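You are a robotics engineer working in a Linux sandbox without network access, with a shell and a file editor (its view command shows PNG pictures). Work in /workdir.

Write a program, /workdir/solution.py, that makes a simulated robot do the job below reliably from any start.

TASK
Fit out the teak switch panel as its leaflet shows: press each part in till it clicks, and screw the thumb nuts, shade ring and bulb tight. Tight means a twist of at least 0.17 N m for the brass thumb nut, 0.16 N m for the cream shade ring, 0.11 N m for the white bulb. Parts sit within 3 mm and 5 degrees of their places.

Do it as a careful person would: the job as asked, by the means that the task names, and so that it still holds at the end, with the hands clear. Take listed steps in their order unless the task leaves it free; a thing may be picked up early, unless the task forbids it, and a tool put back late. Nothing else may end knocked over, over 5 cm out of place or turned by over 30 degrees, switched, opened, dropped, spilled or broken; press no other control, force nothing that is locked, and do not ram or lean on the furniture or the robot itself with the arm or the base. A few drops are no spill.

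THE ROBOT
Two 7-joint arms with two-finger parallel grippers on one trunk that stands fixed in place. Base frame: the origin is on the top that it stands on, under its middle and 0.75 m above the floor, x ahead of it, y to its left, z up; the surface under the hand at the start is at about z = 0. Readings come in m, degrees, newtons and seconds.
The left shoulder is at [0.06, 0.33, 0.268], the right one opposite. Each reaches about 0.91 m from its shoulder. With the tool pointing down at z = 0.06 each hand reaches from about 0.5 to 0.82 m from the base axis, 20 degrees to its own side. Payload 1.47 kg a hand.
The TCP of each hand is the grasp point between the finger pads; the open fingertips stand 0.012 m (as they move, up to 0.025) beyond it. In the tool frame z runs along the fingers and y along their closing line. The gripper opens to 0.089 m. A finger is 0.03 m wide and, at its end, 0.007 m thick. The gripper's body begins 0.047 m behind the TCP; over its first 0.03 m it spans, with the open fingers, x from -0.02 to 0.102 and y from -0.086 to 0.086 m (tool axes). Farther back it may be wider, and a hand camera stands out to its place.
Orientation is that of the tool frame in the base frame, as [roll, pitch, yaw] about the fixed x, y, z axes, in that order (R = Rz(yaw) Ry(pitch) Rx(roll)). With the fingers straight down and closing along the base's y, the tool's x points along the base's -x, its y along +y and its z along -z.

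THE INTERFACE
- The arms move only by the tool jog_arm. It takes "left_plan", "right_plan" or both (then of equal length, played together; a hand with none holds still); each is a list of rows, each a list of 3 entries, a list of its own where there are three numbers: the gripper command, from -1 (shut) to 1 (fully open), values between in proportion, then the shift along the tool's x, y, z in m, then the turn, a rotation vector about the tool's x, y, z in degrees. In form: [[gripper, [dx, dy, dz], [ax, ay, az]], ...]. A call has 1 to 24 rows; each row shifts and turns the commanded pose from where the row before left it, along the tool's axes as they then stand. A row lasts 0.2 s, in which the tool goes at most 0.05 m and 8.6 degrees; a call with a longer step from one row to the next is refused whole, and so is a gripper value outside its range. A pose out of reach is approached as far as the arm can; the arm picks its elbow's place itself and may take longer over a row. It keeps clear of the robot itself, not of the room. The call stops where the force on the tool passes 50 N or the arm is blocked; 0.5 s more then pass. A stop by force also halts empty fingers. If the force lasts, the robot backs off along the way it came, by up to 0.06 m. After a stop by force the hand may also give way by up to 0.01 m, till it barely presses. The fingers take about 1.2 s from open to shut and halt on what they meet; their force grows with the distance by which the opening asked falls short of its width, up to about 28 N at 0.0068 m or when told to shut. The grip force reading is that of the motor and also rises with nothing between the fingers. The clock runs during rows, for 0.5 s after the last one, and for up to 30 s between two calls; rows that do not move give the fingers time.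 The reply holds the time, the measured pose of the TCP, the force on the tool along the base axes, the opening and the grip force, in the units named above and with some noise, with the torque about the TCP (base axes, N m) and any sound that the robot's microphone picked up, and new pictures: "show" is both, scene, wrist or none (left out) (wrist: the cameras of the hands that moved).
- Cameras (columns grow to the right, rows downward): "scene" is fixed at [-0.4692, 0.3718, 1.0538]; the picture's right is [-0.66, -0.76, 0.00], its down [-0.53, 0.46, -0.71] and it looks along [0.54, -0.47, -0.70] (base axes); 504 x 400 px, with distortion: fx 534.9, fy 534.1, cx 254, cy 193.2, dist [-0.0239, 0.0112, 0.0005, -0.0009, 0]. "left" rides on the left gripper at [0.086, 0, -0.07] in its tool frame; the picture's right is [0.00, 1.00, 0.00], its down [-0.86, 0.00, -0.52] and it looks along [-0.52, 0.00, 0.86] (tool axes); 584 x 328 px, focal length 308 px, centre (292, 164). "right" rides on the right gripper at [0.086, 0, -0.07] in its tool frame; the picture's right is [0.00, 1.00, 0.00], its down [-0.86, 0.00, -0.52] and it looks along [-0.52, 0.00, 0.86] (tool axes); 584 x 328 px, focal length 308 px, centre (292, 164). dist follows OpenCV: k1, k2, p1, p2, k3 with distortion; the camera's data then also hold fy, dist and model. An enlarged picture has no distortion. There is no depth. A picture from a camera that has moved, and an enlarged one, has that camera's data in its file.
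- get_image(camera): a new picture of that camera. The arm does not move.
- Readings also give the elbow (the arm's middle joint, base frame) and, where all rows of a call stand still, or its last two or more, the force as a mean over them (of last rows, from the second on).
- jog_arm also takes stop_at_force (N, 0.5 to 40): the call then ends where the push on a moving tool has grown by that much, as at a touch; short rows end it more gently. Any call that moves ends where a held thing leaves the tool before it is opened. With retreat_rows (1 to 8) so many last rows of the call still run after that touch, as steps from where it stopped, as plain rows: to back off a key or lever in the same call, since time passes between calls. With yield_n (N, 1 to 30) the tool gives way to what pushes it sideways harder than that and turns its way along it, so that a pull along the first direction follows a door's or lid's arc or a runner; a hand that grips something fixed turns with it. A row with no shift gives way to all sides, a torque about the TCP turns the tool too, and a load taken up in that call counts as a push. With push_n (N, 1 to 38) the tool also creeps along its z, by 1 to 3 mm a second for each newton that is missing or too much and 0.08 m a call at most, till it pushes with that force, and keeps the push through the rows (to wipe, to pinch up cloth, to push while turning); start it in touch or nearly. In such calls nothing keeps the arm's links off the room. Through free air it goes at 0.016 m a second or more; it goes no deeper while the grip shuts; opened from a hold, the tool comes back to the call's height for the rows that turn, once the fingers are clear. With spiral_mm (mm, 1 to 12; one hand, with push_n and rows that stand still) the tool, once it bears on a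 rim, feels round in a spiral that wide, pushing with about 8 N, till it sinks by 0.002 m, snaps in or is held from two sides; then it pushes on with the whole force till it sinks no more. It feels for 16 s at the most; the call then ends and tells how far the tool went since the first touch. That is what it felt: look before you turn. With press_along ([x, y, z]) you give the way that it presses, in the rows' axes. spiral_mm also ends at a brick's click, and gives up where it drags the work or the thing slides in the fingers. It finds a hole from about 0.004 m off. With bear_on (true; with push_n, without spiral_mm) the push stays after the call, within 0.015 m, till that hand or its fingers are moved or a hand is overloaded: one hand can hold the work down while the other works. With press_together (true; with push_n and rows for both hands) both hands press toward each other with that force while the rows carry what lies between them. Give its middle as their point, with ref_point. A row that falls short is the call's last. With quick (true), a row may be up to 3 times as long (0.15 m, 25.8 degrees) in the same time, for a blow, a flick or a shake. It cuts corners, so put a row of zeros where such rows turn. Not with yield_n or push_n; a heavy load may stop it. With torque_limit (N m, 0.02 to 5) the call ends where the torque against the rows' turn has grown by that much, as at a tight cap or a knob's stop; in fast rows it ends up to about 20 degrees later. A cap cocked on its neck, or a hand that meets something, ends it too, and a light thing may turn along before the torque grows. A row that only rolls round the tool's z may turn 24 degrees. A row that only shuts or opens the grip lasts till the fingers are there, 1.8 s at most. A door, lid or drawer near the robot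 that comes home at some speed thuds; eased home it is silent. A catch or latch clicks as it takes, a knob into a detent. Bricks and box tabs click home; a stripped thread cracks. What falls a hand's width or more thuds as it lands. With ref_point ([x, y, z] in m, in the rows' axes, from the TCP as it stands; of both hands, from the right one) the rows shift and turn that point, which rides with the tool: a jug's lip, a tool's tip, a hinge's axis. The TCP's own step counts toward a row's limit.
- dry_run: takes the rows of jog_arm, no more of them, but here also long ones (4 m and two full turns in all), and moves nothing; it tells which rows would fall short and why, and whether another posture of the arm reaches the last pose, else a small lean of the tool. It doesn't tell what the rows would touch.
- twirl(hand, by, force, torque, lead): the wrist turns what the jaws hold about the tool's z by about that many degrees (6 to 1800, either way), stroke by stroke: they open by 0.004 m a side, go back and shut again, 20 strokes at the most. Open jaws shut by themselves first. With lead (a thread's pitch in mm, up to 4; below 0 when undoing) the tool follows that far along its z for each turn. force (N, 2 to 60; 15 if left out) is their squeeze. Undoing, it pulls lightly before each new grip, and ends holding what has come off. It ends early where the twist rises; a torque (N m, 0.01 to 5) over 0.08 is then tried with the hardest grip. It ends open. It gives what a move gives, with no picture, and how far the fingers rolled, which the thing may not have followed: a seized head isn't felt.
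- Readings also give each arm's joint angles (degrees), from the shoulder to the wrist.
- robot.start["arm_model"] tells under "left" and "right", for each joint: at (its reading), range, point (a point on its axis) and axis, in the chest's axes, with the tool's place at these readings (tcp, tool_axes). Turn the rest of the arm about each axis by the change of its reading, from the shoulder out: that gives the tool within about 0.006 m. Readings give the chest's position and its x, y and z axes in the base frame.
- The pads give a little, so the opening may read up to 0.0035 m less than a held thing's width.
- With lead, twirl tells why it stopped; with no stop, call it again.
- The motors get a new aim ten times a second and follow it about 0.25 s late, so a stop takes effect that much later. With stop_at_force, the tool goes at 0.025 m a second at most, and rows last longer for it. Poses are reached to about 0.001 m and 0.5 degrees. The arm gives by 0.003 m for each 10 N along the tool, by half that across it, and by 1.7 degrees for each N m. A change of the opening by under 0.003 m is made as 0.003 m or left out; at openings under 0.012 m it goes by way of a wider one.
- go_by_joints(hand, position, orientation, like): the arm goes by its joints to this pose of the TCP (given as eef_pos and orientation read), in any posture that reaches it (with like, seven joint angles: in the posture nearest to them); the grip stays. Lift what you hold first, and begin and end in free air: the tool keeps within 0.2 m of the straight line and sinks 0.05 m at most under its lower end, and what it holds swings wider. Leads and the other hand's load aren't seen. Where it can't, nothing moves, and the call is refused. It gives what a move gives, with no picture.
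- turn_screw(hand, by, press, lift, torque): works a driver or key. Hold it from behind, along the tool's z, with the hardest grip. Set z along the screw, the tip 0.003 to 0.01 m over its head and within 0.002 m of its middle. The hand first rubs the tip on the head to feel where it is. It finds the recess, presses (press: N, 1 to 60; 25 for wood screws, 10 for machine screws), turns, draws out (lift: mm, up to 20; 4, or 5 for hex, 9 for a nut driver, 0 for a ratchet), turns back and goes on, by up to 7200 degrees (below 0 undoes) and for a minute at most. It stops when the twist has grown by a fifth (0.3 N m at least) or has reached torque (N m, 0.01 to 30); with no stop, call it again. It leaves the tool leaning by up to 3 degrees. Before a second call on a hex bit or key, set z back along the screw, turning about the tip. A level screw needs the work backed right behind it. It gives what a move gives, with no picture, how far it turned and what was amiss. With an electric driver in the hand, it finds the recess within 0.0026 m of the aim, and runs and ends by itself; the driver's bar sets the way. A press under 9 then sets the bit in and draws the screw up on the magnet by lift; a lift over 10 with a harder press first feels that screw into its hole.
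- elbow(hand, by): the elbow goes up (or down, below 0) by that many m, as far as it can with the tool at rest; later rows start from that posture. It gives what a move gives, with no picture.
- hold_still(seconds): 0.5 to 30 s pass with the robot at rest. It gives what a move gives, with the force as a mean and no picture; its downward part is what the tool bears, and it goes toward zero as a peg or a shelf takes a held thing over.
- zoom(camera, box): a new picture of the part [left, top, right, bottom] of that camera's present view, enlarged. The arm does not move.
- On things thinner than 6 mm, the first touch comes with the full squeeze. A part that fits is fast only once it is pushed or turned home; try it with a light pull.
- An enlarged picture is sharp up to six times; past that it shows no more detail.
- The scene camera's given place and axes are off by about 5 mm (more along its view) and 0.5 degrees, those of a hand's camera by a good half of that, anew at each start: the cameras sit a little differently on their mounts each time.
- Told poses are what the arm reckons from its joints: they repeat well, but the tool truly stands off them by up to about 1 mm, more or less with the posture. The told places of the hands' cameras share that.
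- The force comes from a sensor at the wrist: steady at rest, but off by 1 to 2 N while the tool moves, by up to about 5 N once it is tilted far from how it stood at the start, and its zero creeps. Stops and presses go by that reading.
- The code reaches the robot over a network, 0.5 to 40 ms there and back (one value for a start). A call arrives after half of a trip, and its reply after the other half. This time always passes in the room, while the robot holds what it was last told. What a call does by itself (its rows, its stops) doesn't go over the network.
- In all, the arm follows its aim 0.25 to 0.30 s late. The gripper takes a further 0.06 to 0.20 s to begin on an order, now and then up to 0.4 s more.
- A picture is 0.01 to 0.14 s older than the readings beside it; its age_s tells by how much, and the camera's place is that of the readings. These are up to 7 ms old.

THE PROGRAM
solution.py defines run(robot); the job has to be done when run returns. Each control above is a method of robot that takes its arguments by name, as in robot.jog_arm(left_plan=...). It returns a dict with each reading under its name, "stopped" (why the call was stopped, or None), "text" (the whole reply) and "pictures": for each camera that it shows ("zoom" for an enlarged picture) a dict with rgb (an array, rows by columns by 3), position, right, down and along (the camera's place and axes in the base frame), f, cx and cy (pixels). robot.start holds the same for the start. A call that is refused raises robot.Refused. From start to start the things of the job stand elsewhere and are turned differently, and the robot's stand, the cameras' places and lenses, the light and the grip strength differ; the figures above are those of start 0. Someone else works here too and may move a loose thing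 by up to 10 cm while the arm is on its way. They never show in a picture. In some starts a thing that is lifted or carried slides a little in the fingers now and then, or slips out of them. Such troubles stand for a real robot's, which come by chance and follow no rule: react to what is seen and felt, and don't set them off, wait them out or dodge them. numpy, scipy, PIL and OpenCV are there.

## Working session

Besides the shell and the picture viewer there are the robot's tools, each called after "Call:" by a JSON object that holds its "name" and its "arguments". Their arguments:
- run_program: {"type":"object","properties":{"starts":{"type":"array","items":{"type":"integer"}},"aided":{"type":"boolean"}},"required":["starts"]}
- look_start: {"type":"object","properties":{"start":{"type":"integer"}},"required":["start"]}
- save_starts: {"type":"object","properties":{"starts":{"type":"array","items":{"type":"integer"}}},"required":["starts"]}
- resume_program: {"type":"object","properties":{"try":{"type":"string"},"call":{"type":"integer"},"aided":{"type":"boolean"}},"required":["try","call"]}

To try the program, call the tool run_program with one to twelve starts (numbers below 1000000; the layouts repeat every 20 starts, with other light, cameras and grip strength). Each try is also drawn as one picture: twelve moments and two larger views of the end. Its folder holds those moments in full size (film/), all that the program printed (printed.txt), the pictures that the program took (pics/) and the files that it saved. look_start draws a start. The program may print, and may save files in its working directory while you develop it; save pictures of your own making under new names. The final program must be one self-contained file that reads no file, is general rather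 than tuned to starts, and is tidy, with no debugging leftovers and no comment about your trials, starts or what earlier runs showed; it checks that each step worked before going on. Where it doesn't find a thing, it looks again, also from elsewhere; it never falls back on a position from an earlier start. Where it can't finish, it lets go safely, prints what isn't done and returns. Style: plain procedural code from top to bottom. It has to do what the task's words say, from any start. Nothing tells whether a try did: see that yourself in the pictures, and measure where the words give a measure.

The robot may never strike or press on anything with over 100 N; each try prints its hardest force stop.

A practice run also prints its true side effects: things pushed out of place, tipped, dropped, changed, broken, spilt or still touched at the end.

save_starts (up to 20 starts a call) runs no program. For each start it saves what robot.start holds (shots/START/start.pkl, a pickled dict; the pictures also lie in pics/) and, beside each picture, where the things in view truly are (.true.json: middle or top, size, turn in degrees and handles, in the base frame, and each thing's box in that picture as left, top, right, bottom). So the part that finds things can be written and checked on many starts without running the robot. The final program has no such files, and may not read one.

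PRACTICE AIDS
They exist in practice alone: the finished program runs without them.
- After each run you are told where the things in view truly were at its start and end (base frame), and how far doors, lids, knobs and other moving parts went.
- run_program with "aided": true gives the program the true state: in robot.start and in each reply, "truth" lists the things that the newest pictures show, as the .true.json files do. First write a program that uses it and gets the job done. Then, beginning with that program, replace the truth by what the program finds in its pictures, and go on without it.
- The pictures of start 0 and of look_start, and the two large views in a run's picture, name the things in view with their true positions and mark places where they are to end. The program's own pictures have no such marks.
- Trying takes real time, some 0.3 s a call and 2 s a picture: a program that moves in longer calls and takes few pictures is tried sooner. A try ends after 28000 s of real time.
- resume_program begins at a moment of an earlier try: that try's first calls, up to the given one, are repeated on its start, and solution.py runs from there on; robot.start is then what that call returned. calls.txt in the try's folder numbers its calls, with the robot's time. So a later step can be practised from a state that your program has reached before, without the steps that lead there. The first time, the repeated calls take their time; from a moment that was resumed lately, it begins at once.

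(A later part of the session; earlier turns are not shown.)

```bash
cat /tmp/o1 /tmp/o2 | sed 's/np.float64//g'; ls -la /workdir/tmp/found*; top -bn1 | head -12
```

```text
== 0 56.3 stands []
   weak charger [ 0.318 -0.571  0.011] tilt 90 sure 0.81 sh 0.88 rival charger 1 0.73 ('charger', 90, 3)
   BAD charger [0.353 0.084 0.03 ] tilt 0 sure 0.72 sh 0.72 rival bell module -1 0.72 ('bell module', 0, 8)
   weak regulator [0.328 0.708 0.023] tilt 90 sure 0.71 sh 0.83 rival charger -1 0.49 False
   extra fuse carrier [ 0.659 -0.837  0.014] tilt 90 sure 0.65 sh 0.90 rival white module 0 0.61 False
   extra fuse carrier [0.291 0.312 0.022] tilt 180 sure 0.60 sh 0.73 rival bulb 0 0.29 False
   extra regulator [ 0.087 -0.449  0.021] tilt 0 sure 0.59 sh 0.65 rival regulator -1 0.46 False
   extra fuse carrier [ 0.691 -0.423  0.014] tilt 90 sure 0.57 sh 0.90 rival white socket 0 0.54 False
   weak bell module [ 0.422 -0.836  0.012] tilt 90 sure 0.54 sh 0.69 rival charger 1 0.51 False
   extra brown module [ 0.666 -0.364  0.023] tilt 90 sure 0.52 sh 0.82 rival brown module -1 0.38 False
   extra shade ring [ 0.434 -0.151  0.037] tilt 90 sure 0.50 sh 0.54 None False
   extra shade ring [-0.023 -0.81   0.027] tilt 90 sure 0.49 sh 0.63 None False
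   weak white module [ 0.666 -0.336  0.023] tilt 90 sure 0.49 sh 0.77 rival white module 1 0.39 False
   extra thumb nut [0.224 0.501 0.012] tilt 90 sure 0.48 sh 0.64 rival thumb nut 1 0.46 False
   extra thumb nut [0.222 0.564 0.012] tilt 90 sure 0.48 sh 0.64 None False
   extra white socket [ 0.664 -0.254  0.022] tilt 75 sure 0.48 sh 0.72 rival white module 1 0.38 False
   extra shade ring [ 0.404 -0.388  0.037] tilt 90 sure 0.44 sh 0.67 rival shade ring 1 0.29 False
   extra thumb nut [0.222 0.531 0.012] tilt 90 sure 0.42 sh 0.70 None False
   extra thumb nut [0.289 0.246 0.009] tilt 0 sure 0.41 sh 0.95 rival thumb nut -1 0.31 False
   extra white module [ 0.691 -0.519  0.012] tilt 90 sure 0.40 sh 0.79 rival white module -1 0.31 False
   extra shade ring [0.623 0.471 0.008] tilt 0 sure 0.40 sh 0.48 rival regulator 1 0.38 False
   extra regulator [ 0.496 -0.835  0.023] tilt 90 sure 0.39 sh 0.73 rival regulator 1 0.37 False
   extra thumb nut [0.212 0.192 0.012] tilt 90 sure 0.39 sh 0.57 rival thumb nut -1 0.34 False
   extra thumb nut [0.175 0.124 0.009] tilt 0 sure 0.38 sh 0.88 rival thumb nut -1 0.26 ('thumb nut', 0, 4)
   extra regulator [0.281 0.506 0.023] tilt 90 sure 0.38 sh 0.52 rival regulator 1 0.31 False
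   extra white module [ 0.551 -0.547  0.022] tilt 0 sure 0.38 sh 0.57 rival fuse carrier 1 0.21 False
   extra regulator [ 0.648 -0.536  0.023] tilt 90 sure 0.37 sh 0.64 rival fuse carrier 0 0.22 False
   extra shade ring [-0.081 -0.798  0.008] tilt 180 sure 0.36 sh 0.40 rival shade ring 1 0.25 False
   extra shade ring [0.614 0.408 0.027] tilt 90 sure 0.35 sh 0.54 rival shade ring 1 0.34 False
   extra regulator [ 0.554 -0.835  0.023] tilt 90 sure 0.35 sh 0.68 rival regulator 1 0.34 False
   extra regulator [0.65  0.609 0.021] tilt 0 sure 0.35 sh 0.55 rival shade ring -1 0.32 False
   extra white socket [ 0.512 -0.149  0.022] tilt 75 sure 0.35 sh 0.56 rival fuse carrier -1 0.34 False
   extra regulator [ 0.459 -0.836  0.023] tilt 90 sure 0.34 sh 0.61 rival bell module 0 0.18 False
   weak knob [ 0.255 -0.765  0.014] tilt 90 sure 0.26 sh 0.62 None False
== 1 53.8 stands []
   BAD thumb nut [0.448 0.199 0.009] tilt 0 sure 0.87 sh 0.87 rival thumb nut -0 0.68 ('thumb nut', 0, 9)
   BAD red module [0.169 0.202 0.022] tilt 0 sure 0.85 sh 0.85 rival red module 0 0.63 ('red module', 0, 11)
   extra shade ring [ 0.417 -0.182  0.027] tilt 90 sure 0.71 sh 0.77 rival shade ring 1 0.62 False
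   weak white module [0.288 0.615 0.022] tilt 0 sure 0.56 sh 0.61 rival fuse carrier -1 0.53 False
   weak white socket [ 0.692 -0.189  0.025] tilt 79 sure 0.54 sh 0.91 rival white module 0 0.48 False
   extra white socket [0.675 0.086 0.022] tilt 75 sure 0.50 sh 0.75 rival fuse carrier 0 0.43 False
   extra fuse carrier [0.29  0.662 0.022] tilt 180 sure 0.48 sh 0.68 rival white module -1 0.44 False
   extra brown module [ 0.659 -0.02   0.023] tilt 90 sure 0.42 sh 0.74 rival brown module -1 0.41 False
   extra white socket [ 0.668 -0.059  0.022] tilt 75 sure 0.39 sh 0.89 rival bulb 0 0.32 False
   extra shade ring [0.628 0.132 0.008] tilt 0 sure 0.39 sh 0.59 rival shade ring -1 0.33 False
   extra shade ring [-0.024 -0.521  0.027] tilt 90 sure 0.39 sh 0.53 None False
   extra shade ring [0.387 0.047 0.037] tilt 90 sure 0.38 sh 0.60 rival shade ring 1 0.27 False
   extra shade ring [ 0.392 -0.127  0.037] tilt 90 sure 0.37 sh 0.55 rival shade ring 1 0.19 False
   extra charger [ 0.401 -0.662  0.03 ] tilt 0 sure 0.35 sh 0.53 rival bell module 0 0.25 False
   weak bulb [0.398 0.58  0.039] tilt 0 sure 0.32 sh 0.66 rival bulb 0 0.23 False
   weak regulator [0.589 0.647 0.021] tilt 0 sure 0.31 sh 0.49 rival white module 1 0.21 False
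   weak white module [ 0.585 -0.123  0.022] tilt 180 sure 0.31 sh 0.59 rival fuse carrier -1 0.27 False
   BAD bulb [0.289 0.289 0.039] tilt 180 sure 0.25 sh 0.38 rival bulb 0 0.20 ('white module', 0, 17)
   weak knob [ 0.615 -0.021  0.014] tilt 90 sure 0.24 sh 0.57 rival charger 0 0.16 False
== 2 50.4 stands []
   BAD night light [ 0.412 -0.336  0.031] tilt 0 sure 0.80 sh 0.80 None ('night light', 0, 4)
   extra shade ring [ 0.499 -0.387  0.027] tilt 90 sure 0.60 sh 0.68 rival regulator -1 0.11 False
   weak brown module [ 0.622 -0.2    0.023] tilt 90 sure 0.59 sh 0.84 rival brown module 1 0.50 False
   extra brown module [ 0.127 -0.203  0.022] tilt 0 sure 0.57 sh 0.67 rival brown module -1 0.49 ('brown module', 0, 3)
   weak white module [0.291 0.409 0.022] tilt 0 sure 0.54 sh 0.60 rival fuse carrier -1 0.52 False
   extra thumb nut [0.224 0.661 0.012] tilt 90 sure 0.47 sh 0.64 None False
   extra shade ring [ 0.5   -0.43   0.027] tilt 90 sure 0.46 sh 0.59 rival brown module 1 0.13 False
   extra fuse carrier [0.292 0.457 0.022] tilt 180 sure 0.45 sh 0.68 rival white socket 0 0.44 False
   extra thumb nut [0.216 0.341 0.012] tilt 90 sure 0.43 sh 0.70 rival thumb nut -1 0.34 False
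   extra thumb nut [0.224 0.608 0.012] tilt 90 sure 0.43 sh 0.71 None False
   BAD white socket [0.184 0.052 0.025] tilt 79 sure 0.38 sh 0.54 rival bulb 1 0.32 ('white module', 0, 8)
   extra regulator [0.649 0.473 0.023] tilt 90 sure 0.36 sh 0.62 rival regulator 1 0.29 False
   extra thumb nut [0.224 0.629 0.012] tilt 90 sure 0.36 sh 0.63 None False
   extra shade ring [ 0.391 -0.129  0.037] tilt 90 sure 0.36 sh 0.54 rival shade ring 1 0.23 False
   extra shade ring [-0.049 -0.553  0.027] tilt 90 sure 0.35 sh 0.51 rival bulb 0 0.33 False
   extra shade ring [0.612 0.599 0.027] tilt 90 sure 0.35 sh 0.49 rival shade ring -1 0.31 False
   BAD bulb [0.295 0.017 0.039] tilt 0 sure 0.34 sh 0.49 rival bulb -1 0.29 ('white module', 0, 18)
   extra shade ring [ 0.378 -0.033  0.037] tilt 90 sure 0.34 sh 0.52 rival shade ring 1 0.26 False
   extra charger [ 0.611 -0.505  0.03 ] tilt 0 sure 0.33 sh 0.44 rival charger 0 0.27 False
   weak white module [ 0.647 -0.278  0.022] tilt 0 sure 0.23 sh 0.51 rival bulb 0 0.20 False
   MISSING Counter({'knob': 1})
== 3 58.3 stands []
   extra white socket [0.65  0.231 0.022] tilt 75 sure 0.79 sh 0.96 rival regulator 0 0.57 False
   BAD red module [ 0.167 -0.162  0.022] tilt 0 sure 0.78 sh 0.78 rival red module 0 0.70 ('red module', 0, 1)
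   BAD charger [ 0.174 -0.079  0.03 ] tilt 0 sure 0.75 sh 0.80 rival bell module 1 0.73 ('bell module', 0, 12)
   extra regulator [0.686 0.468 0.023] tilt 90 sure 0.73 sh 0.94 rival charger 0 0.64 False
   weak fuse carrier [0.29  0.211 0.022] tilt 180 sure 0.68 sh 0.81 rival white module -1 0.55 False
   weak knob [0.287 0.077 0.014] tilt 90 sure 0.60 sh 0.66 rival knob 1 0.58 False
   extra knob [0.359 0.082 0.01 ] tilt 0 sure 0.57 sh 0.57 rival knob -0 0.56 False
   extra charger [0.324 0.589 0.03 ] tilt 0 sure 0.56 sh 0.63 rival charger 0 0.41 False
   extra bulb [0.609 0.222 0.039] tilt 0 sure 0.53 sh 0.66 rival white module 0 0.12 False
   extra thumb nut [0.222 0.401 0.012] tilt 90 sure 0.52 sh 0.72 None False
   extra thumb nut [0.224 0.46  0.012] tilt 90 sure 0.51 sh 0.68 rival thumb nut 1 0.50 False
   extra white socket [ 0.683 -0.529  0.022] tilt 75 sure 0.50 sh 0.82 rival white socket -1 0.18 False
   extra thumb nut [0.213 0.142 0.012] tilt 90 sure 0.43 sh 0.68 rival thumb nut -1 0.31 False
   extra shade ring [0.619 0.284 0.008] tilt 0 sure 0.42 sh 0.49 rival shade ring -1 0.40 False
   extra thumb nut [0.213 0.094 0.012] tilt 90 sure 0.41 sh 0.63 rival thumb nut -1 0.30 False
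   extra thumb nut [0.222 0.429 0.012] tilt 90 sure 0.40 sh 0.70 None False
   extra shade ring [0.628 0.337 0.008] tilt 0 sure 0.40 sh 0.49 rival shade ring -0 0.40 False
   extra bulb [ 0.649 -0.428  0.019] tilt 79 sure 0.40 sh 0.69 rival white socket -1 0.33 False
   extra regulator [0.641 0.473 0.021] tilt 0 sure 0.39 sh 0.53 rival shade ring 1 0.36 False
   extra shade ring [ 0.05  -0.272  0.027] tilt 90 sure 0.38 sh 0.64 None False
   extra white socket [0.507 0.242 0.015] tilt 0 sure 0.38 sh 0.50 rival white socket -1 0.34 False
   extra shade ring [0.604 0.601 0.027] tilt 90 sure 0.38 sh 0.50 rival shade ring 1 0.38 False
   extra shade ring [ 0.405 -0.518  0.037] tilt 90 sure 0.38 sh 0.48 rival shade ring 1 0.27 False
   extra shade ring [ 0.406 -0.5    0.037] tilt 90 sure 0.38 sh 0.48 rival shade ring -1 0.15 False
   extra regulator [0.279 0.459 0.023] tilt 90 sure 0.37 sh 0.53 rival regulator 1 0.28 False
   extra thumb nut [0.206 0.569 0.009] tilt 0 sure 0.36 sh 0.64 rival thumb nut -1 0.33 False
   extra charger [ 0.643 -0.678  0.011] tilt 90 sure 0.36 sh 0.50 rival white socket 0 0.25 False
   extra shade ring [ 0.619 -0.532  0.027] tilt 90 sure 0.34 sh 0.51 rival regulator 0 0.27 False
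   extra regulator [ 0.587 -0.619  0.021] tilt 0 sure 0.34 sh 0.69 rival regulator 0 0.31 False
   extra regulator [ 0.621 -0.306  0.021] tilt 0 sure 0.34 sh 0.44 rival regulator 0 0.30 False
   extra regulator [0.28  0.403 0.023] tilt 90 sure 0.33 sh 0.48 rival regulator -1 0.26 False
   weak white module [ 0.677 -0.585  0.012] tilt 90 sure 0.31 sh 0.68 rival fuse carrier -1 0.22 False
   BAD white socket [ 0.358 -0.223  0.022] tilt 75 sure 0.29 sh 0.56 rival white socket 1 0.22 ('fuse carrier', 0, 6)
   weak bell module [ 0.413 -0.925  0.022] tilt 0 sure 0.22 sh 0.39 rival charger 1 0.20 False
== 4 52.2 stands []
   BAD charger [0.336 0.294 0.018] tilt 90 sure 0.76 sh 0.85 rival bell module 1 0.73 ('bell module', 0, 10)
   extra charger [ 0.078 -0.222  0.011] tilt 90 sure 0.72 sh 0.83 rival bell module -1 0.40 ('charger', 90, 7)
   weak fuse carrier [0.294 0.612 0.022] tilt 180 sure 0.60 sh 0.83 rival white module 1 0.58 False
   extra charger [ 0.152 -0.219  0.011] tilt 90 sure 0.56 sh 0.74 rival bell module 1 0.50 False
   extra fuse carrier [0.294 0.652 0.022] tilt 180 sure 0.56 sh 0.75 rival white module -1 0.51 False
   extra charger [0.158 0.015 0.018] tilt 90 sure 0.54 sh 0.71 rival charger 1 0.51 False
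   BAD charger [0.342 0.314 0.03 ] tilt 0 sure 0.52 sh 0.72 None ('bell module', 0, 14)
   weak bell module [ 0.15  -0.297  0.012] tilt 90 sure 0.52 sh 0.73 rival charger 1 0.49 False
   extra charger [ 0.096 -0.21   0.03 ] tilt 0 sure 0.49 sh 0.60 None False
   extra charger [ 0.141 -0.065  0.011] tilt 90 sure 0.49 sh 0.71 rival charger 1 0.47 False
   extra regulator [0.632 0.638 0.021] tilt 0 sure 0.39 sh 0.48 rival regulator 0 0.38 False
   extra regulator [0.631 0.145 0.021] tilt 0 sure 0.37 sh 0.46 rival regulator -1 0.32 False
   weak white socket [ 0.685 -0.182  0.022] tilt 75 sure 0.37 sh 0.70 rival fuse carrier 0 0.31 False
   extra shade ring [ 0.427 -0.138  0.037] tilt 90 sure 0.36 sh 0.55 rival shade ring 1 0.27 False
   BAD white socket [0.248 0.282 0.025] tilt 79 sure 0.36 sh 0.70 rival white socket 1 0.24 ('fuse carrier', 0, 5)
   extra white socket [0.654 0.082 0.022] tilt 75 sure 0.36 sh 0.69 rival white module 0 0.26 False
   extra shade ring [0.437 0.088 0.018] tilt 0 sure 0.36 sh 0.40 rival shade ring -0 0.35 False
   extra bulb [0.659 0.024 0.019] tilt 79 sure 0.34 sh 0.57 rival white module 0 0.33 False
   extra shade ring [ 0.41  -0.102  0.027] tilt 90 sure 0.33 sh 0.49 rival shade ring -1 0.27 False
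   weak white module [ 0.687 -0.134  0.012] tilt 90 sure 0.32 sh 0.65 rival regulator -1 0.22 False
   weak white module [0.5   0.144 0.022] tilt 0 sure 0.29 sh 0.64 rival fuse carrier -1 0.28 False
   MISSING Counter({'knob': 1})
== 5 48.8 stands []
   weak white module [0.276 0.031 0.022] tilt 0 sure 0.85 sh 0.85 rival white module -1 0.75 ('white module', 0, 7)
   extra thumb nut [0.213 0.253 0.012] tilt 90 sure 0.71 sh 0.92 rival thumb nut -1 0.59 False
   weak red module [ 0.146 -0.226  0.022] tilt 0 sure 0.66 sh 0.66 rival red module -1 0.61 ('red module', 0, 4)
   extra fuse carrier [ 0.66  -0.838  0.014] tilt 90 sure 0.63 sh 0.88 rival white socket 0 0.63 False
   weak brown module [ 0.348 -0.145  0.022] tilt 0 sure 0.60 sh 0.60 rival brown module -1 0.56 ('brown module', 0, 4)
   BAD regulator [ 0.173 -0.695  0.021] tilt 0 sure 0.56 sh 0.56 rival regulator -1 0.48 ('regulator', 0, 3)
   extra thumb nut [0.295 0.247 0.009] tilt 0 sure 0.55 sh 0.82 rival thumb nut -1 0.49 False
   extra regulator [0.657 0.474 0.021] tilt 0 sure 0.53 sh 0.65 rival regulator 0 0.44 False
   extra thumb nut [0.231 0.564 0.012] tilt 90 sure 0.49 sh 0.65 None False
   extra thumb nut [0.231 0.502 0.012] tilt 90 sure 0.48 sh 0.65 None False
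   weak brown module [ 0.666 -0.367  0.023] tilt 90 sure 0.48 sh 0.82 rival brown socket 0 0.36 False
   extra charger [0.333 0.691 0.03 ] tilt 0 sure 0.47 sh 0.86 rival bell module 1 0.41 False
   extra bell module [ 0.423 -0.837  0.012] tilt 90 sure 0.45 sh 0.58 rival charger -1 0.44 False
   extra white socket [ 0.666 -0.252  0.022] tilt 75 sure 0.45 sh 0.82 rival white module 1 0.38 False
   extra fuse carrier [ 0.69  -0.519  0.014] tilt 90 sure 0.44 sh 0.84 rival white module 0 0.38 False
   weak white module [ 0.668 -0.338  0.023] tilt 90 sure 0.43 sh 0.69 rival white module 1 0.37 False
   extra white module [ 0.688 -0.427  0.012] tilt 90 sure 0.43 sh 0.74 rival fuse carrier 0 0.37 False
   BAD brown module [ 0.129 -0.024  0.022] tilt 0 sure 0.43 sh 0.56 rival brown module -1 0.32 ('brown module', 0, 5)
   extra thumb nut [0.221 0.191 0.012] tilt 90 sure 0.42 sh 0.65 rival thumb nut -1 0.30 False
   extra regulator [ 0.677 -0.208  0.023] tilt 90 sure 0.42 sh 0.62 rival white module 0 0.28 False
   extra shade ring [-0.019 -0.812  0.027] tilt 90 sure 0.41 sh 0.60 None False
   extra shade ring [ 0.418 -0.197  0.037] tilt 90 sure 0.41 sh 0.63 rival shade ring -1 0.24 False
   extra thumb nut [0.23  0.531 0.012] tilt 90 sure 0.40 sh 0.67 None False
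   extra shade ring [ 0.423 -0.43   0.008] tilt 0 sure 0.40 sh 0.40 rival shade ring -0 0.38 False
   extra regulator [0.289 0.506 0.023] tilt 90 sure 0.37 sh 0.51 rival regulator -1 0.29 False
   extra fuse carrier [ 0.519 -0.144  0.022] tilt 180 sure 0.37 sh 0.59 rival white socket 0 0.34 False
   extra regulator [ 0.497 -0.836  0.023] tilt 90 sure 0.37 sh 0.69 rival regulator 1 0.36 False
< truncated lines 163-307 >
...0 sure 0.61 sh 0.67 None False
   extra regulator [ 0.299 -0.749  0.021] tilt 0 sure 0.61 sh 0.61 rival white socket -1 0.51 ('regulator', 0, 2)
   extra regulator [ 0.599 -0.836  0.021] tilt 180 sure 0.58 sh 0.90 rival regulator 0 0.38 False
   extra thumb nut [0.289 0.243 0.009] tilt 0 sure 0.56 sh 0.84 rival thumb nut -0 0.48 False
   extra thumb nut [0.209 0.248 0.009] tilt 180 sure 0.54 sh 0.80 rival thumb nut -0 0.49 False
   extra thumb nut [0.224 0.499 0.012] tilt 90 sure 0.53 sh 0.71 rival thumb nut 1 0.51 False
   extra charger [ 0.426 -0.83   0.03 ] tilt 180 sure 0.53 sh 0.67 rival charger 0 0.53 False
   extra regulator [ 0.501 -0.837  0.021] tilt 180 sure 0.53 sh 0.83 rival regulator 0 0.39 False
   extra shade ring [-0.011 -0.815  0.027] tilt 90 sure 0.52 sh 0.64 None False
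   extra white socket [ 0.514 -0.158  0.022] tilt 75 sure 0.49 sh 0.70 rival white module -1 0.46 False
   extra thumb nut [0.225 0.562 0.012] tilt 90 sure 0.48 sh 0.66 None False
   extra white socket [ 0.646 -0.16   0.022] tilt 75 sure 0.47 sh 0.68 rival regulator 0 0.43 False
   extra regulator [ 0.554 -0.836  0.021] tilt 180 sure 0.47 sh 0.75 rival regulator 0 0.41 False
   extra regulator [0.652 0.472 0.021] tilt 0 sure 0.45 sh 0.61 rival regulator 0 0.45 False
   extra regulator [0.652 0.608 0.021] tilt 0 sure 0.43 sh 0.65 rival shade ring -1 0.36 False
   extra shade ring [ 0.598 -0.273  0.027] tilt 90 sure 0.43 sh 0.53 rival shade ring 1 0.42 False
   extra thumb nut [0.224 0.528 0.012] tilt 90 sure 0.39 sh 0.70 None False
   extra regulator [0.284 0.503 0.023] tilt 90 sure 0.39 sh 0.55 rival regulator 1 0.30 False
   extra fuse carrier [ 0.651 -0.191  0.022] tilt 180 sure 0.39 sh 0.69 rival white module -1 0.39 False
   extra regulator [0.294 0.559 0.023] tilt 90 sure 0.39 sh 0.58 rival regulator 1 0.28 False
   extra thumb nut [0.214 0.189 0.012] tilt 90 sure 0.38 sh 0.59 rival thumb nut -1 0.33 False
   extra regulator [ 0.46  -0.84   0.023] tilt 90 sure 0.38 sh 0.63 rival regulator 1 0.32 False
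   extra shade ring [0.628 0.414 0.008] tilt 0 sure 0.37 sh 0.52 rival shade ring -0 0.33 False
   extra brown module [ 0.636 -0.368  0.022] tilt 180 sure 0.36 sh 0.70 rival brown module 1 0.30 False
   extra regulator [0.289 0.37  0.023] tilt 90 sure 0.36 sh 0.53 rival regulator 1 0.31 False
   extra white socket [0.29  0.309 0.025] tilt 79 sure 0.36 sh 0.51 rival regulator 0 0.31 False
   extra bulb [ 0.665 -0.356  0.019] tilt 79 sure 0.34 sh 0.70 rival white module 1 0.30 False
   extra shade ring [0.621 0.473 0.027] tilt 90 sure 0.33 sh 0.49 None False
   extra shade ring [ 0.441 -0.351  0.037] tilt 90 sure 0.33 sh 0.48 rival shade ring -1 0.25 False
   weak white module [ 0.533 -0.556  0.022] tilt 0 sure 0.31 sh 0.48 rival white socket 0 0.22 False
   MISSING Counter({'knob': 1})
== 16 50.5 stands []
   weak bell module [0.426 0.027 0.022] tilt 0 sure 0.81 sh 0.81 rival charger 1 0.78 ('bell module', 0, 4)
   weak charger [ 0.358 -0.558  0.03 ] tilt 0 sure 0.78 sh 0.81 rival charger 0 0.72 False
   extra thumb nut [0.213 0.29  0.012] tilt 90 sure 0.69 sh 0.83 rival thumb nut -1 0.27 False
   extra shade ring [ 0.51  -0.369  0.027] tilt 90 sure 0.55 sh 0.65 rival regulator -1 0.13 False
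   weak fuse carrier [0.295 0.416 0.022] tilt 180 sure 0.54 sh 0.73 rival white module 1 0.52 False
   extra fuse carrier [0.294 0.463 0.022] tilt 180 sure 0.52 sh 0.73 rival fuse carrier 0 0.42 False
   extra thumb nut [0.226 0.604 0.012] tilt 90 sure 0.48 sh 0.66 None False
   extra shade ring [ 0.64  -0.167  0.008] tilt 0 sure 0.48 sh 0.60 rival shade ring -1 0.39 False
   extra white socket [ 0.665 -0.114  0.022] tilt 75 sure 0.46 sh 0.77 rival fuse carrier 0 0.33 False
   extra white socket [ 0.689 -0.374  0.022] tilt 75 sure 0.42 sh 0.79 rival fuse carrier 0 0.41 False
   extra bulb [ 0.636 -0.592  0.019] tilt 79 sure 0.42 sh 0.67 rival white socket -1 0.36 False
   extra thumb nut [0.228 0.664 0.012] tilt 90 sure 0.41 sh 0.55 None False
   extra shade ring [0.628 0.474 0.008] tilt 0 sure 0.41 sh 0.47 rival regulator 0 0.37 False
   weak white module [ 0.662 -0.199  0.023] tilt 90 sure 0.40 sh 0.76 rival fuse carrier 0 0.36 False
   weak regulator [0.648 0.609 0.023] tilt 90 sure 0.40 sh 0.57 rival regulator 1 0.37 False
   extra shade ring [ 0.426 -0.076  0.037] tilt 90 sure 0.40 sh 0.50 rival shade ring 1 0.29 False
   extra shade ring [ 0.414 -0.313  0.037] tilt 90 sure 0.40 sh 0.52 rival shade ring 1 0.28 False
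   extra white socket [ 0.503 -0.179  0.015] tilt 0 sure 0.38 sh 0.59 rival white socket 0 0.36 False
   extra thumb nut [0.227 0.624 0.012] tilt 90 sure 0.36 sh 0.60 None False
   extra white socket [ 0.666 -0.259  0.022] tilt 75 sure 0.35 sh 0.80 rival fuse carrier 0 0.28 False
   extra thumb nut [0.216 0.345 0.012] tilt 90 sure 0.34 sh 0.55 rival thumb nut -1 0.31 False
   extra white socket [0.514 0.442 0.015] tilt 0 sure 0.34 sh 0.46 rival white socket -1 0.32 False
   BAD shade ring [ 0.421 -0.206  0.018] tilt 0 sure 0.24 sh 0.49 rival shade ring -0 0.23 ('cover strip', 0, 16)
   BAD regulator [0.161 0.021 0.021] tilt 0 sure 0.23 sh 0.67 rival regulator 0 0.23 ('fuse carrier', 0, 9)
   MISSING Counter({'knob': 1})
== 17 51.2 stands []
   weak white module [0.279 0.076 0.022] tilt 0 sure 0.74 sh 0.74 rival fuse carrier -1 0.66 ('white module', 0, 2)
   extra thumb nut [0.208 0.252 0.012] tilt 90 sure 0.69 sh 0.87 rival thumb nut 1 0.65 False
   extra regulator [0.328 0.706 0.023] tilt 90 sure 0.66 sh 0.77 rival regulator 1 0.54 False
   weak brown module [ 0.674 -0.369  0.023] tilt 90 sure 0.65 sh 0.91 rival brown socket 0 0.53 False
   extra white socket [ 0.662 -0.831  0.025] tilt 79 sure 0.64 sh 0.88 rival regulator 0 0.63 False
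   weak white module [0.175 0.062 0.022] tilt 0 sure 0.64 sh 0.64 rival white module -1 0.57 ('white module', 0, 1)
   weak brown module [0.232 0.146 0.022] tilt 0 sure 0.58 sh 0.60 rival brown module -1 0.52 ('brown module', 0, 1)
   extra fuse carrier [ 0.69  -0.427  0.014] tilt 90 sure 0.56 sh 0.88 rival white socket 0 0.53 False
   extra charger [ 0.428 -0.831  0.03 ] tilt 180 sure 0.55 sh 0.70 rival bell module 0 0.52 False
   extra regulator [ 0.504 -0.838  0.021] tilt 180 sure 0.54 sh 0.83 rival regulator 0 0.43 False
   extra white socket [ 0.668 -0.261  0.022] tilt 75 sure 0.53 sh 0.73 rival fuse carrier 0 0.46 False
   weak bulb [-0.027 -0.684  0.019] tilt 79 sure 0.52 sh 0.57 rival shade ring 1 0.36 False
   extra regulator [ 0.558 -0.838  0.021] tilt 180 sure 0.49 sh 0.74 rival regulator 0 0.44 False
   extra regulator [ 0.603 -0.838  0.021] tilt 180 sure 0.48 sh 0.74 rival regulator 0 0.39 False
   extra shade ring [-0.024 -0.815  0.027] tilt 90 sure 0.47 sh 0.61 None False
   extra shade ring [ 0.611 -0.267  0.027] tilt 90 sure 0.46 sh 0.55 rival shade ring 1 0.45 False
   BAD brown module [ 0.174 -0.205  0.022] tilt 0 sure 0.46 sh 0.59 rival brown socket 0 0.42 ('brown module', 0, 7)
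   extra thumb nut [0.226 0.501 0.009] tilt 0 sure 0.45 sh 0.55 rival thumb nut -0 0.41 False
   extra white module [ 0.671 -0.342  0.023] tilt 90 sure 0.42 sh 0.67 rival regulator -1 0.38 False
   extra white module [ 0.674 -0.517  0.022] tilt 180 sure 0.40 sh 0.72 rival white socket 0 0.33 False
   extra thumb nut [0.227 0.562 0.012] tilt 90 sure 0.39 sh 0.55 None False
   extra regulator [ 0.675 -0.207  0.023] tilt 90 sure 0.38 sh 0.63 rival fuse carrier 0 0.33 False
   extra charger [ 0.335 -0.823  0.03 ] tilt 0 sure 0.38 sh 0.52 rival bell module 0 0.33 False
   extra thumb nut [0.291 0.25  0.009] tilt 0 sure 0.37 sh 0.91 rival thumb nut -0 0.32 False
   extra charger [ 0.29  -0.823  0.03 ] tilt 0 sure 0.35 sh 0.48 rival bell module 0 0.32 False
   extra regulator [0.294 0.505 0.023] tilt 90 sure 0.35 sh 0.46 rival regulator 1 0.28 False
   extra white module [ 0.569 -0.473  0.022] tilt 0 sure 0.34 sh 0.64 rival fuse carrier 0 0.29 False
   extra shade ring [0.615 0.407 0.027] tilt 90 sure 0.33 sh 0.45 rival shade ring 1 0.32 False
   MISSING Counter({'knob': 1})
== 18 50.2 stands []
   extra thumb nut [0.209 0.291 0.012] tilt 90 sure 0.78 sh 0.85 rival thumb nut -1 0.23 False
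   weak white module [0.411 0.06  0.022] tilt 0 sure 0.76 sh 0.82 rival white module 0 0.75 ('white module', 0, 3)
   weak night light [ 0.483 -0.381  0.018] tilt 90 sure 0.75 sh 0.87 rival night light -1 0.56 False
   BAD red module [ 0.004 -0.174  0.012] tilt 90 sure 0.71 sh 0.88 rival red module 1 0.70 ('red module', 0, 14)
   weak fuse carrier [ 0.652 -0.193  0.022] tilt 180 sure 0.57 sh 0.80 rival white module -1 0.52 False
   weak white module [0.289 0.41  0.022] tilt 0 sure 0.57 sh 0.63 rival white module -1 0.54 False
   extra thumb nut [0.222 0.602 0.012] tilt 90 sure 0.56 sh 0.72 None False
   extra shade ring [ 0.432 -0.425  0.037] tilt 90 sure 0.55 sh 0.60 None False
   extra thumb nut [0.222 0.661 0.012] tilt 90 sure 0.53 sh 0.70 None False
   extra white module [0.009 0.123 0.022] tilt 0 sure 0.52 sh 0.71 rival knob 1 0.29 ('white module', 0, 3)
   extra shade ring [ 0.435 -0.185  0.037] tilt 90 sure 0.47 sh 0.72 rival shade ring 1 0.28 False
   weak white socket [ 0.663 -0.121  0.022] tilt 75 sure 0.46 sh 0.73 rival bulb 0 0.37 False
   extra fuse carrier [0.29  0.458 0.022] tilt 180 sure 0.45 sh 0.70 rival fuse carrier 0 0.43 False
   extra white socket [ 0.686 -0.384  0.025] tilt 79 sure 0.43 sh 0.81 rival shade ring 1 0.43 False
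   extra shade ring [0.623 0.469 0.008] tilt 0 sure 0.43 sh 0.57 rival shade ring -1 0.39 False
   extra shade ring [ 0.655 -0.319  0.027] tilt 90 sure 0.43 sh 0.57 rival shade ring -1 0.32 False
   extra white module [ 0.565 -0.599  0.023] tilt 90 sure 0.41 sh 0.57 rival knob -0 0.33 False
   extra thumb nut [0.222 0.631 0.012] tilt 90 sure 0.41 sh 0.69 None False
   extra white module [ 0.505 -0.168  0.022] tilt 0 sure 0.41 sh 0.72 rival white socket 0 0.36 False
   extra shade ring [0.605 0.598 0.027] tilt 90 sure 0.40 sh 0.51 rival regulator 1 0.31 False
   extra white socket [0.514 0.439 0.015] tilt 180 sure 0.40 sh 0.60 rival white socket 1 0.38 False
   weak regulator [ 0.673 -0.074  0.023] tilt 90 sure 0.38 sh 0.62 rival white module 0 0.31 False
   extra shade ring [ 0.623 -0.172  0.027] tilt 90 sure 0.38 sh 0.51 rival fuse carrier -1 0.31 False
   extra thumb nut [0.204 0.343 0.012] tilt 90 sure 0.36 sh 0.55 rival thumb nut -1 0.33 False
   BAD brown module [ 0.08  -0.228  0.022] tilt 0 sure 0.36 sh 0.55 rival brown module 0 0.22 ('brown module', 0, 3)
   extra shade ring [ 0.616 -0.077  0.008] tilt 0 sure 0.36 sh 0.38 rival shade ring -0 0.32 False
   extra brown module [ 0.655 -0.225  0.023] tilt 90 sure 0.35 sh 0.71 rival shade ring -0 0.33 False
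   extra white socket [ 0.664 -0.263  0.022] tilt 75 sure 0.34 sh 0.83 rival fuse carrier 0 0.28 False
   extra charger [ 0.454 -0.655  0.03 ] tilt 0 sure 0.33 sh 0.57 rival charger 0 0.21 False
   MISSING Counter({'knob': 1})
== 19 55.2 stands []
   BAD night light [ 0.156 -0.546  0.031] tilt 0 sure 0.82 sh 0.82 rival charger 0 0.46 ('night light', 0, 6)
   weak shade ring [ 0.026 -0.669  0.008] tilt 180 sure 0.82 sh 0.90 rival shade ring 1 0.79 False
   weak regulator [0.329 0.707 0.023] tilt 90 sure 0.66 sh 0.78 rival regulator 1 0.53 False
   extra thumb nut [0.21  0.247 0.009] tilt 0 sure 0.64 sh 0.77 rival thumb nut -0 0.62 False
   extra charger [0.15  0.012 0.011] tilt 90 sure 0.59 sh 0.76 rival charger 1 0.51 False
   extra white socket [ 0.664 -0.824  0.025] tilt 79 sure 0.59 sh 0.88 rival fuse carrier 0 0.52 False
   extra regulator [ 0.343 -0.744  0.021] tilt 0 sure 0.59 sh 0.59 rival regulator -1 0.56 ('regulator', 0, 5)
   extra charger [ 0.152 -0.426  0.018] tilt 90 sure 0.58 sh 0.74 rival charger -1 0.54 False
   extra shade ring [ 0.42  -0.413  0.037] tilt 90 sure 0.58 sh 0.80 rival shade ring 1 0.33 False
   extra charger [ 0.14  -0.193  0.011] tilt 90 sure 0.56 sh 0.77 rival bell module 0 0.40 False
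   extra fuse carrier [ 0.652 -0.174  0.014] tilt 90 sure 0.54 sh 0.78 rival white socket 0 0.52 False
   extra charger [ 0.163 -0.306  0.03 ] tilt 0 sure 0.52 sh 0.68 rival charger 0 0.51 False
   extra regulator [0.656 0.467 0.021] tilt 0 sure 0.52 sh 0.62 rival regulator 0 0.42 False
   extra white socket [ 0.508 -0.162  0.022] tilt 75 sure 0.51 sh 0.72 rival white socket 1 0.42 False
   extra charger [ 0.163 -0.233  0.03 ] tilt 0 sure 0.50 sh 0.58 rival charger 0 0.40 False
   extra charger [ 0.418 -0.816  0.03 ] tilt 0 sure 0.48 sh 0.58 rival charger -1 0.48 False
   extra thumb nut [0.225 0.497 0.012] tilt 90 sure 0.46 sh 0.62 None False
   extra thumb nut [0.223 0.561 0.012] tilt 90 sure 0.46 sh 0.60 None False
   extra shade ring [ 0.399 -0.186  0.037] tilt 90 sure 0.45 sh 0.68 rival shade ring -1 0.30-rw-r--r-- 1 agent agent 802083 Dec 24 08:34 /workdir/tmp/found0.pkl
-rw-r--r-- 1 agent agent 789363 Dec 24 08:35 /workdir/tmp/found1.pkl
-rw-r--r-- 1 agent agent 795975 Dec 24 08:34 /workdir/tmp/found10.pkl
-rw-r--r-- 1 agent agent 801574 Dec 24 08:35 /workdir/tmp/found11.pkl
-rw-r--r-- 1 agent agent 791913 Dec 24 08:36 /workdir/tmp/found12.pkl
-rw-r--r-- 1 agent agent 767147 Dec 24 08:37 /workdir/tmp/found13.pkl
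-rw-r--r-- 1 agent agent 794191 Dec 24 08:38 /workdir/tmp/found14.pkl
-rw-r--r-- 1 agent agent 776290 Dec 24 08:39 /workdir/tmp/found15.pkl
-rw-r--r-- 1 agent agent 771462 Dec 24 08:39 /workdir/tmp/found16.pkl
-rw-r--r-- 1 agent agent 779363 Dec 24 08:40 /workdir/tmp/found17.pkl
-rw-r--r-- 1 agent agent 794681 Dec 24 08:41 /workdir/tmp/found18.pkl
-rw-r--r-- 1 agent agent 803082 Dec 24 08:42 /workdir/tmp/found19.pkl
-rw-r--r-- 1 agent agent 786556 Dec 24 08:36 /workdir/tmp/found2.pkl
-rw-r--r-- 1 agent agent 804119 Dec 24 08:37 /workdir/tmp/found3.pkl
-rw-r--r-- 1 agent agent 794196 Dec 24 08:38 /workdir/tmp/found4.pkl
-rw-r--r-- 1 agent agent 799785 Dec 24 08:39 /workdir/tmp/found5.pkl
-rw-r--r-- 1 agent agent 791137 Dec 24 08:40 /workdir/tmp/found6.pkl
-rw-r--r-- 1 agent agent 791894 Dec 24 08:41 /workdir/tmp/found7.pkl
-rw-r--r-- 1 agent agent 761801 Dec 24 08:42 /workdir/tmp/found8.pkl
top - 08:43:06 up  2:29,  0 users,  load average: 2.09, 1.84, 1.11
Tasks: 84 total, 3 running, 81 sleep, 0 d-sleep, 0 stopped, 0 zombie
%Cpu(s): 97.7 us,  2.3 sy,  0.0 ni,  0.0 id,  0.0 wa,  0.0 hi,  0.0 si,  0.0 st 
MiB Mem :   3984.7 total,   3032.2 free,    767.3 used,    406.3 buff/cache     
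MiB Swap:      0.0 total,      0.0 free,      0.0 used.   3217.4 avail Mem 

  PID USER      PR  NI    VIRT    RES    SHR S  %CPU  %MEM     TIME+ COMMAND
 3368 agent     20   0  661696 276828  56864 R 101.1   6.8   9:14.56 python3.13
 3369 agent     20   0  647460 262456  56820 R  91.5   6.4   9:17.99 python3.13
  440 root      20   0   54912  40312   5648 S   4.8   1.0   0:45.98 python3.13
    1 root      10 -10   65972  13344   9976 S   0.0   0.3   0:34.76 process_a+
    2 root      20   0       0      0      0 S   0.0   0.0   0:00.00 kthreadd
```

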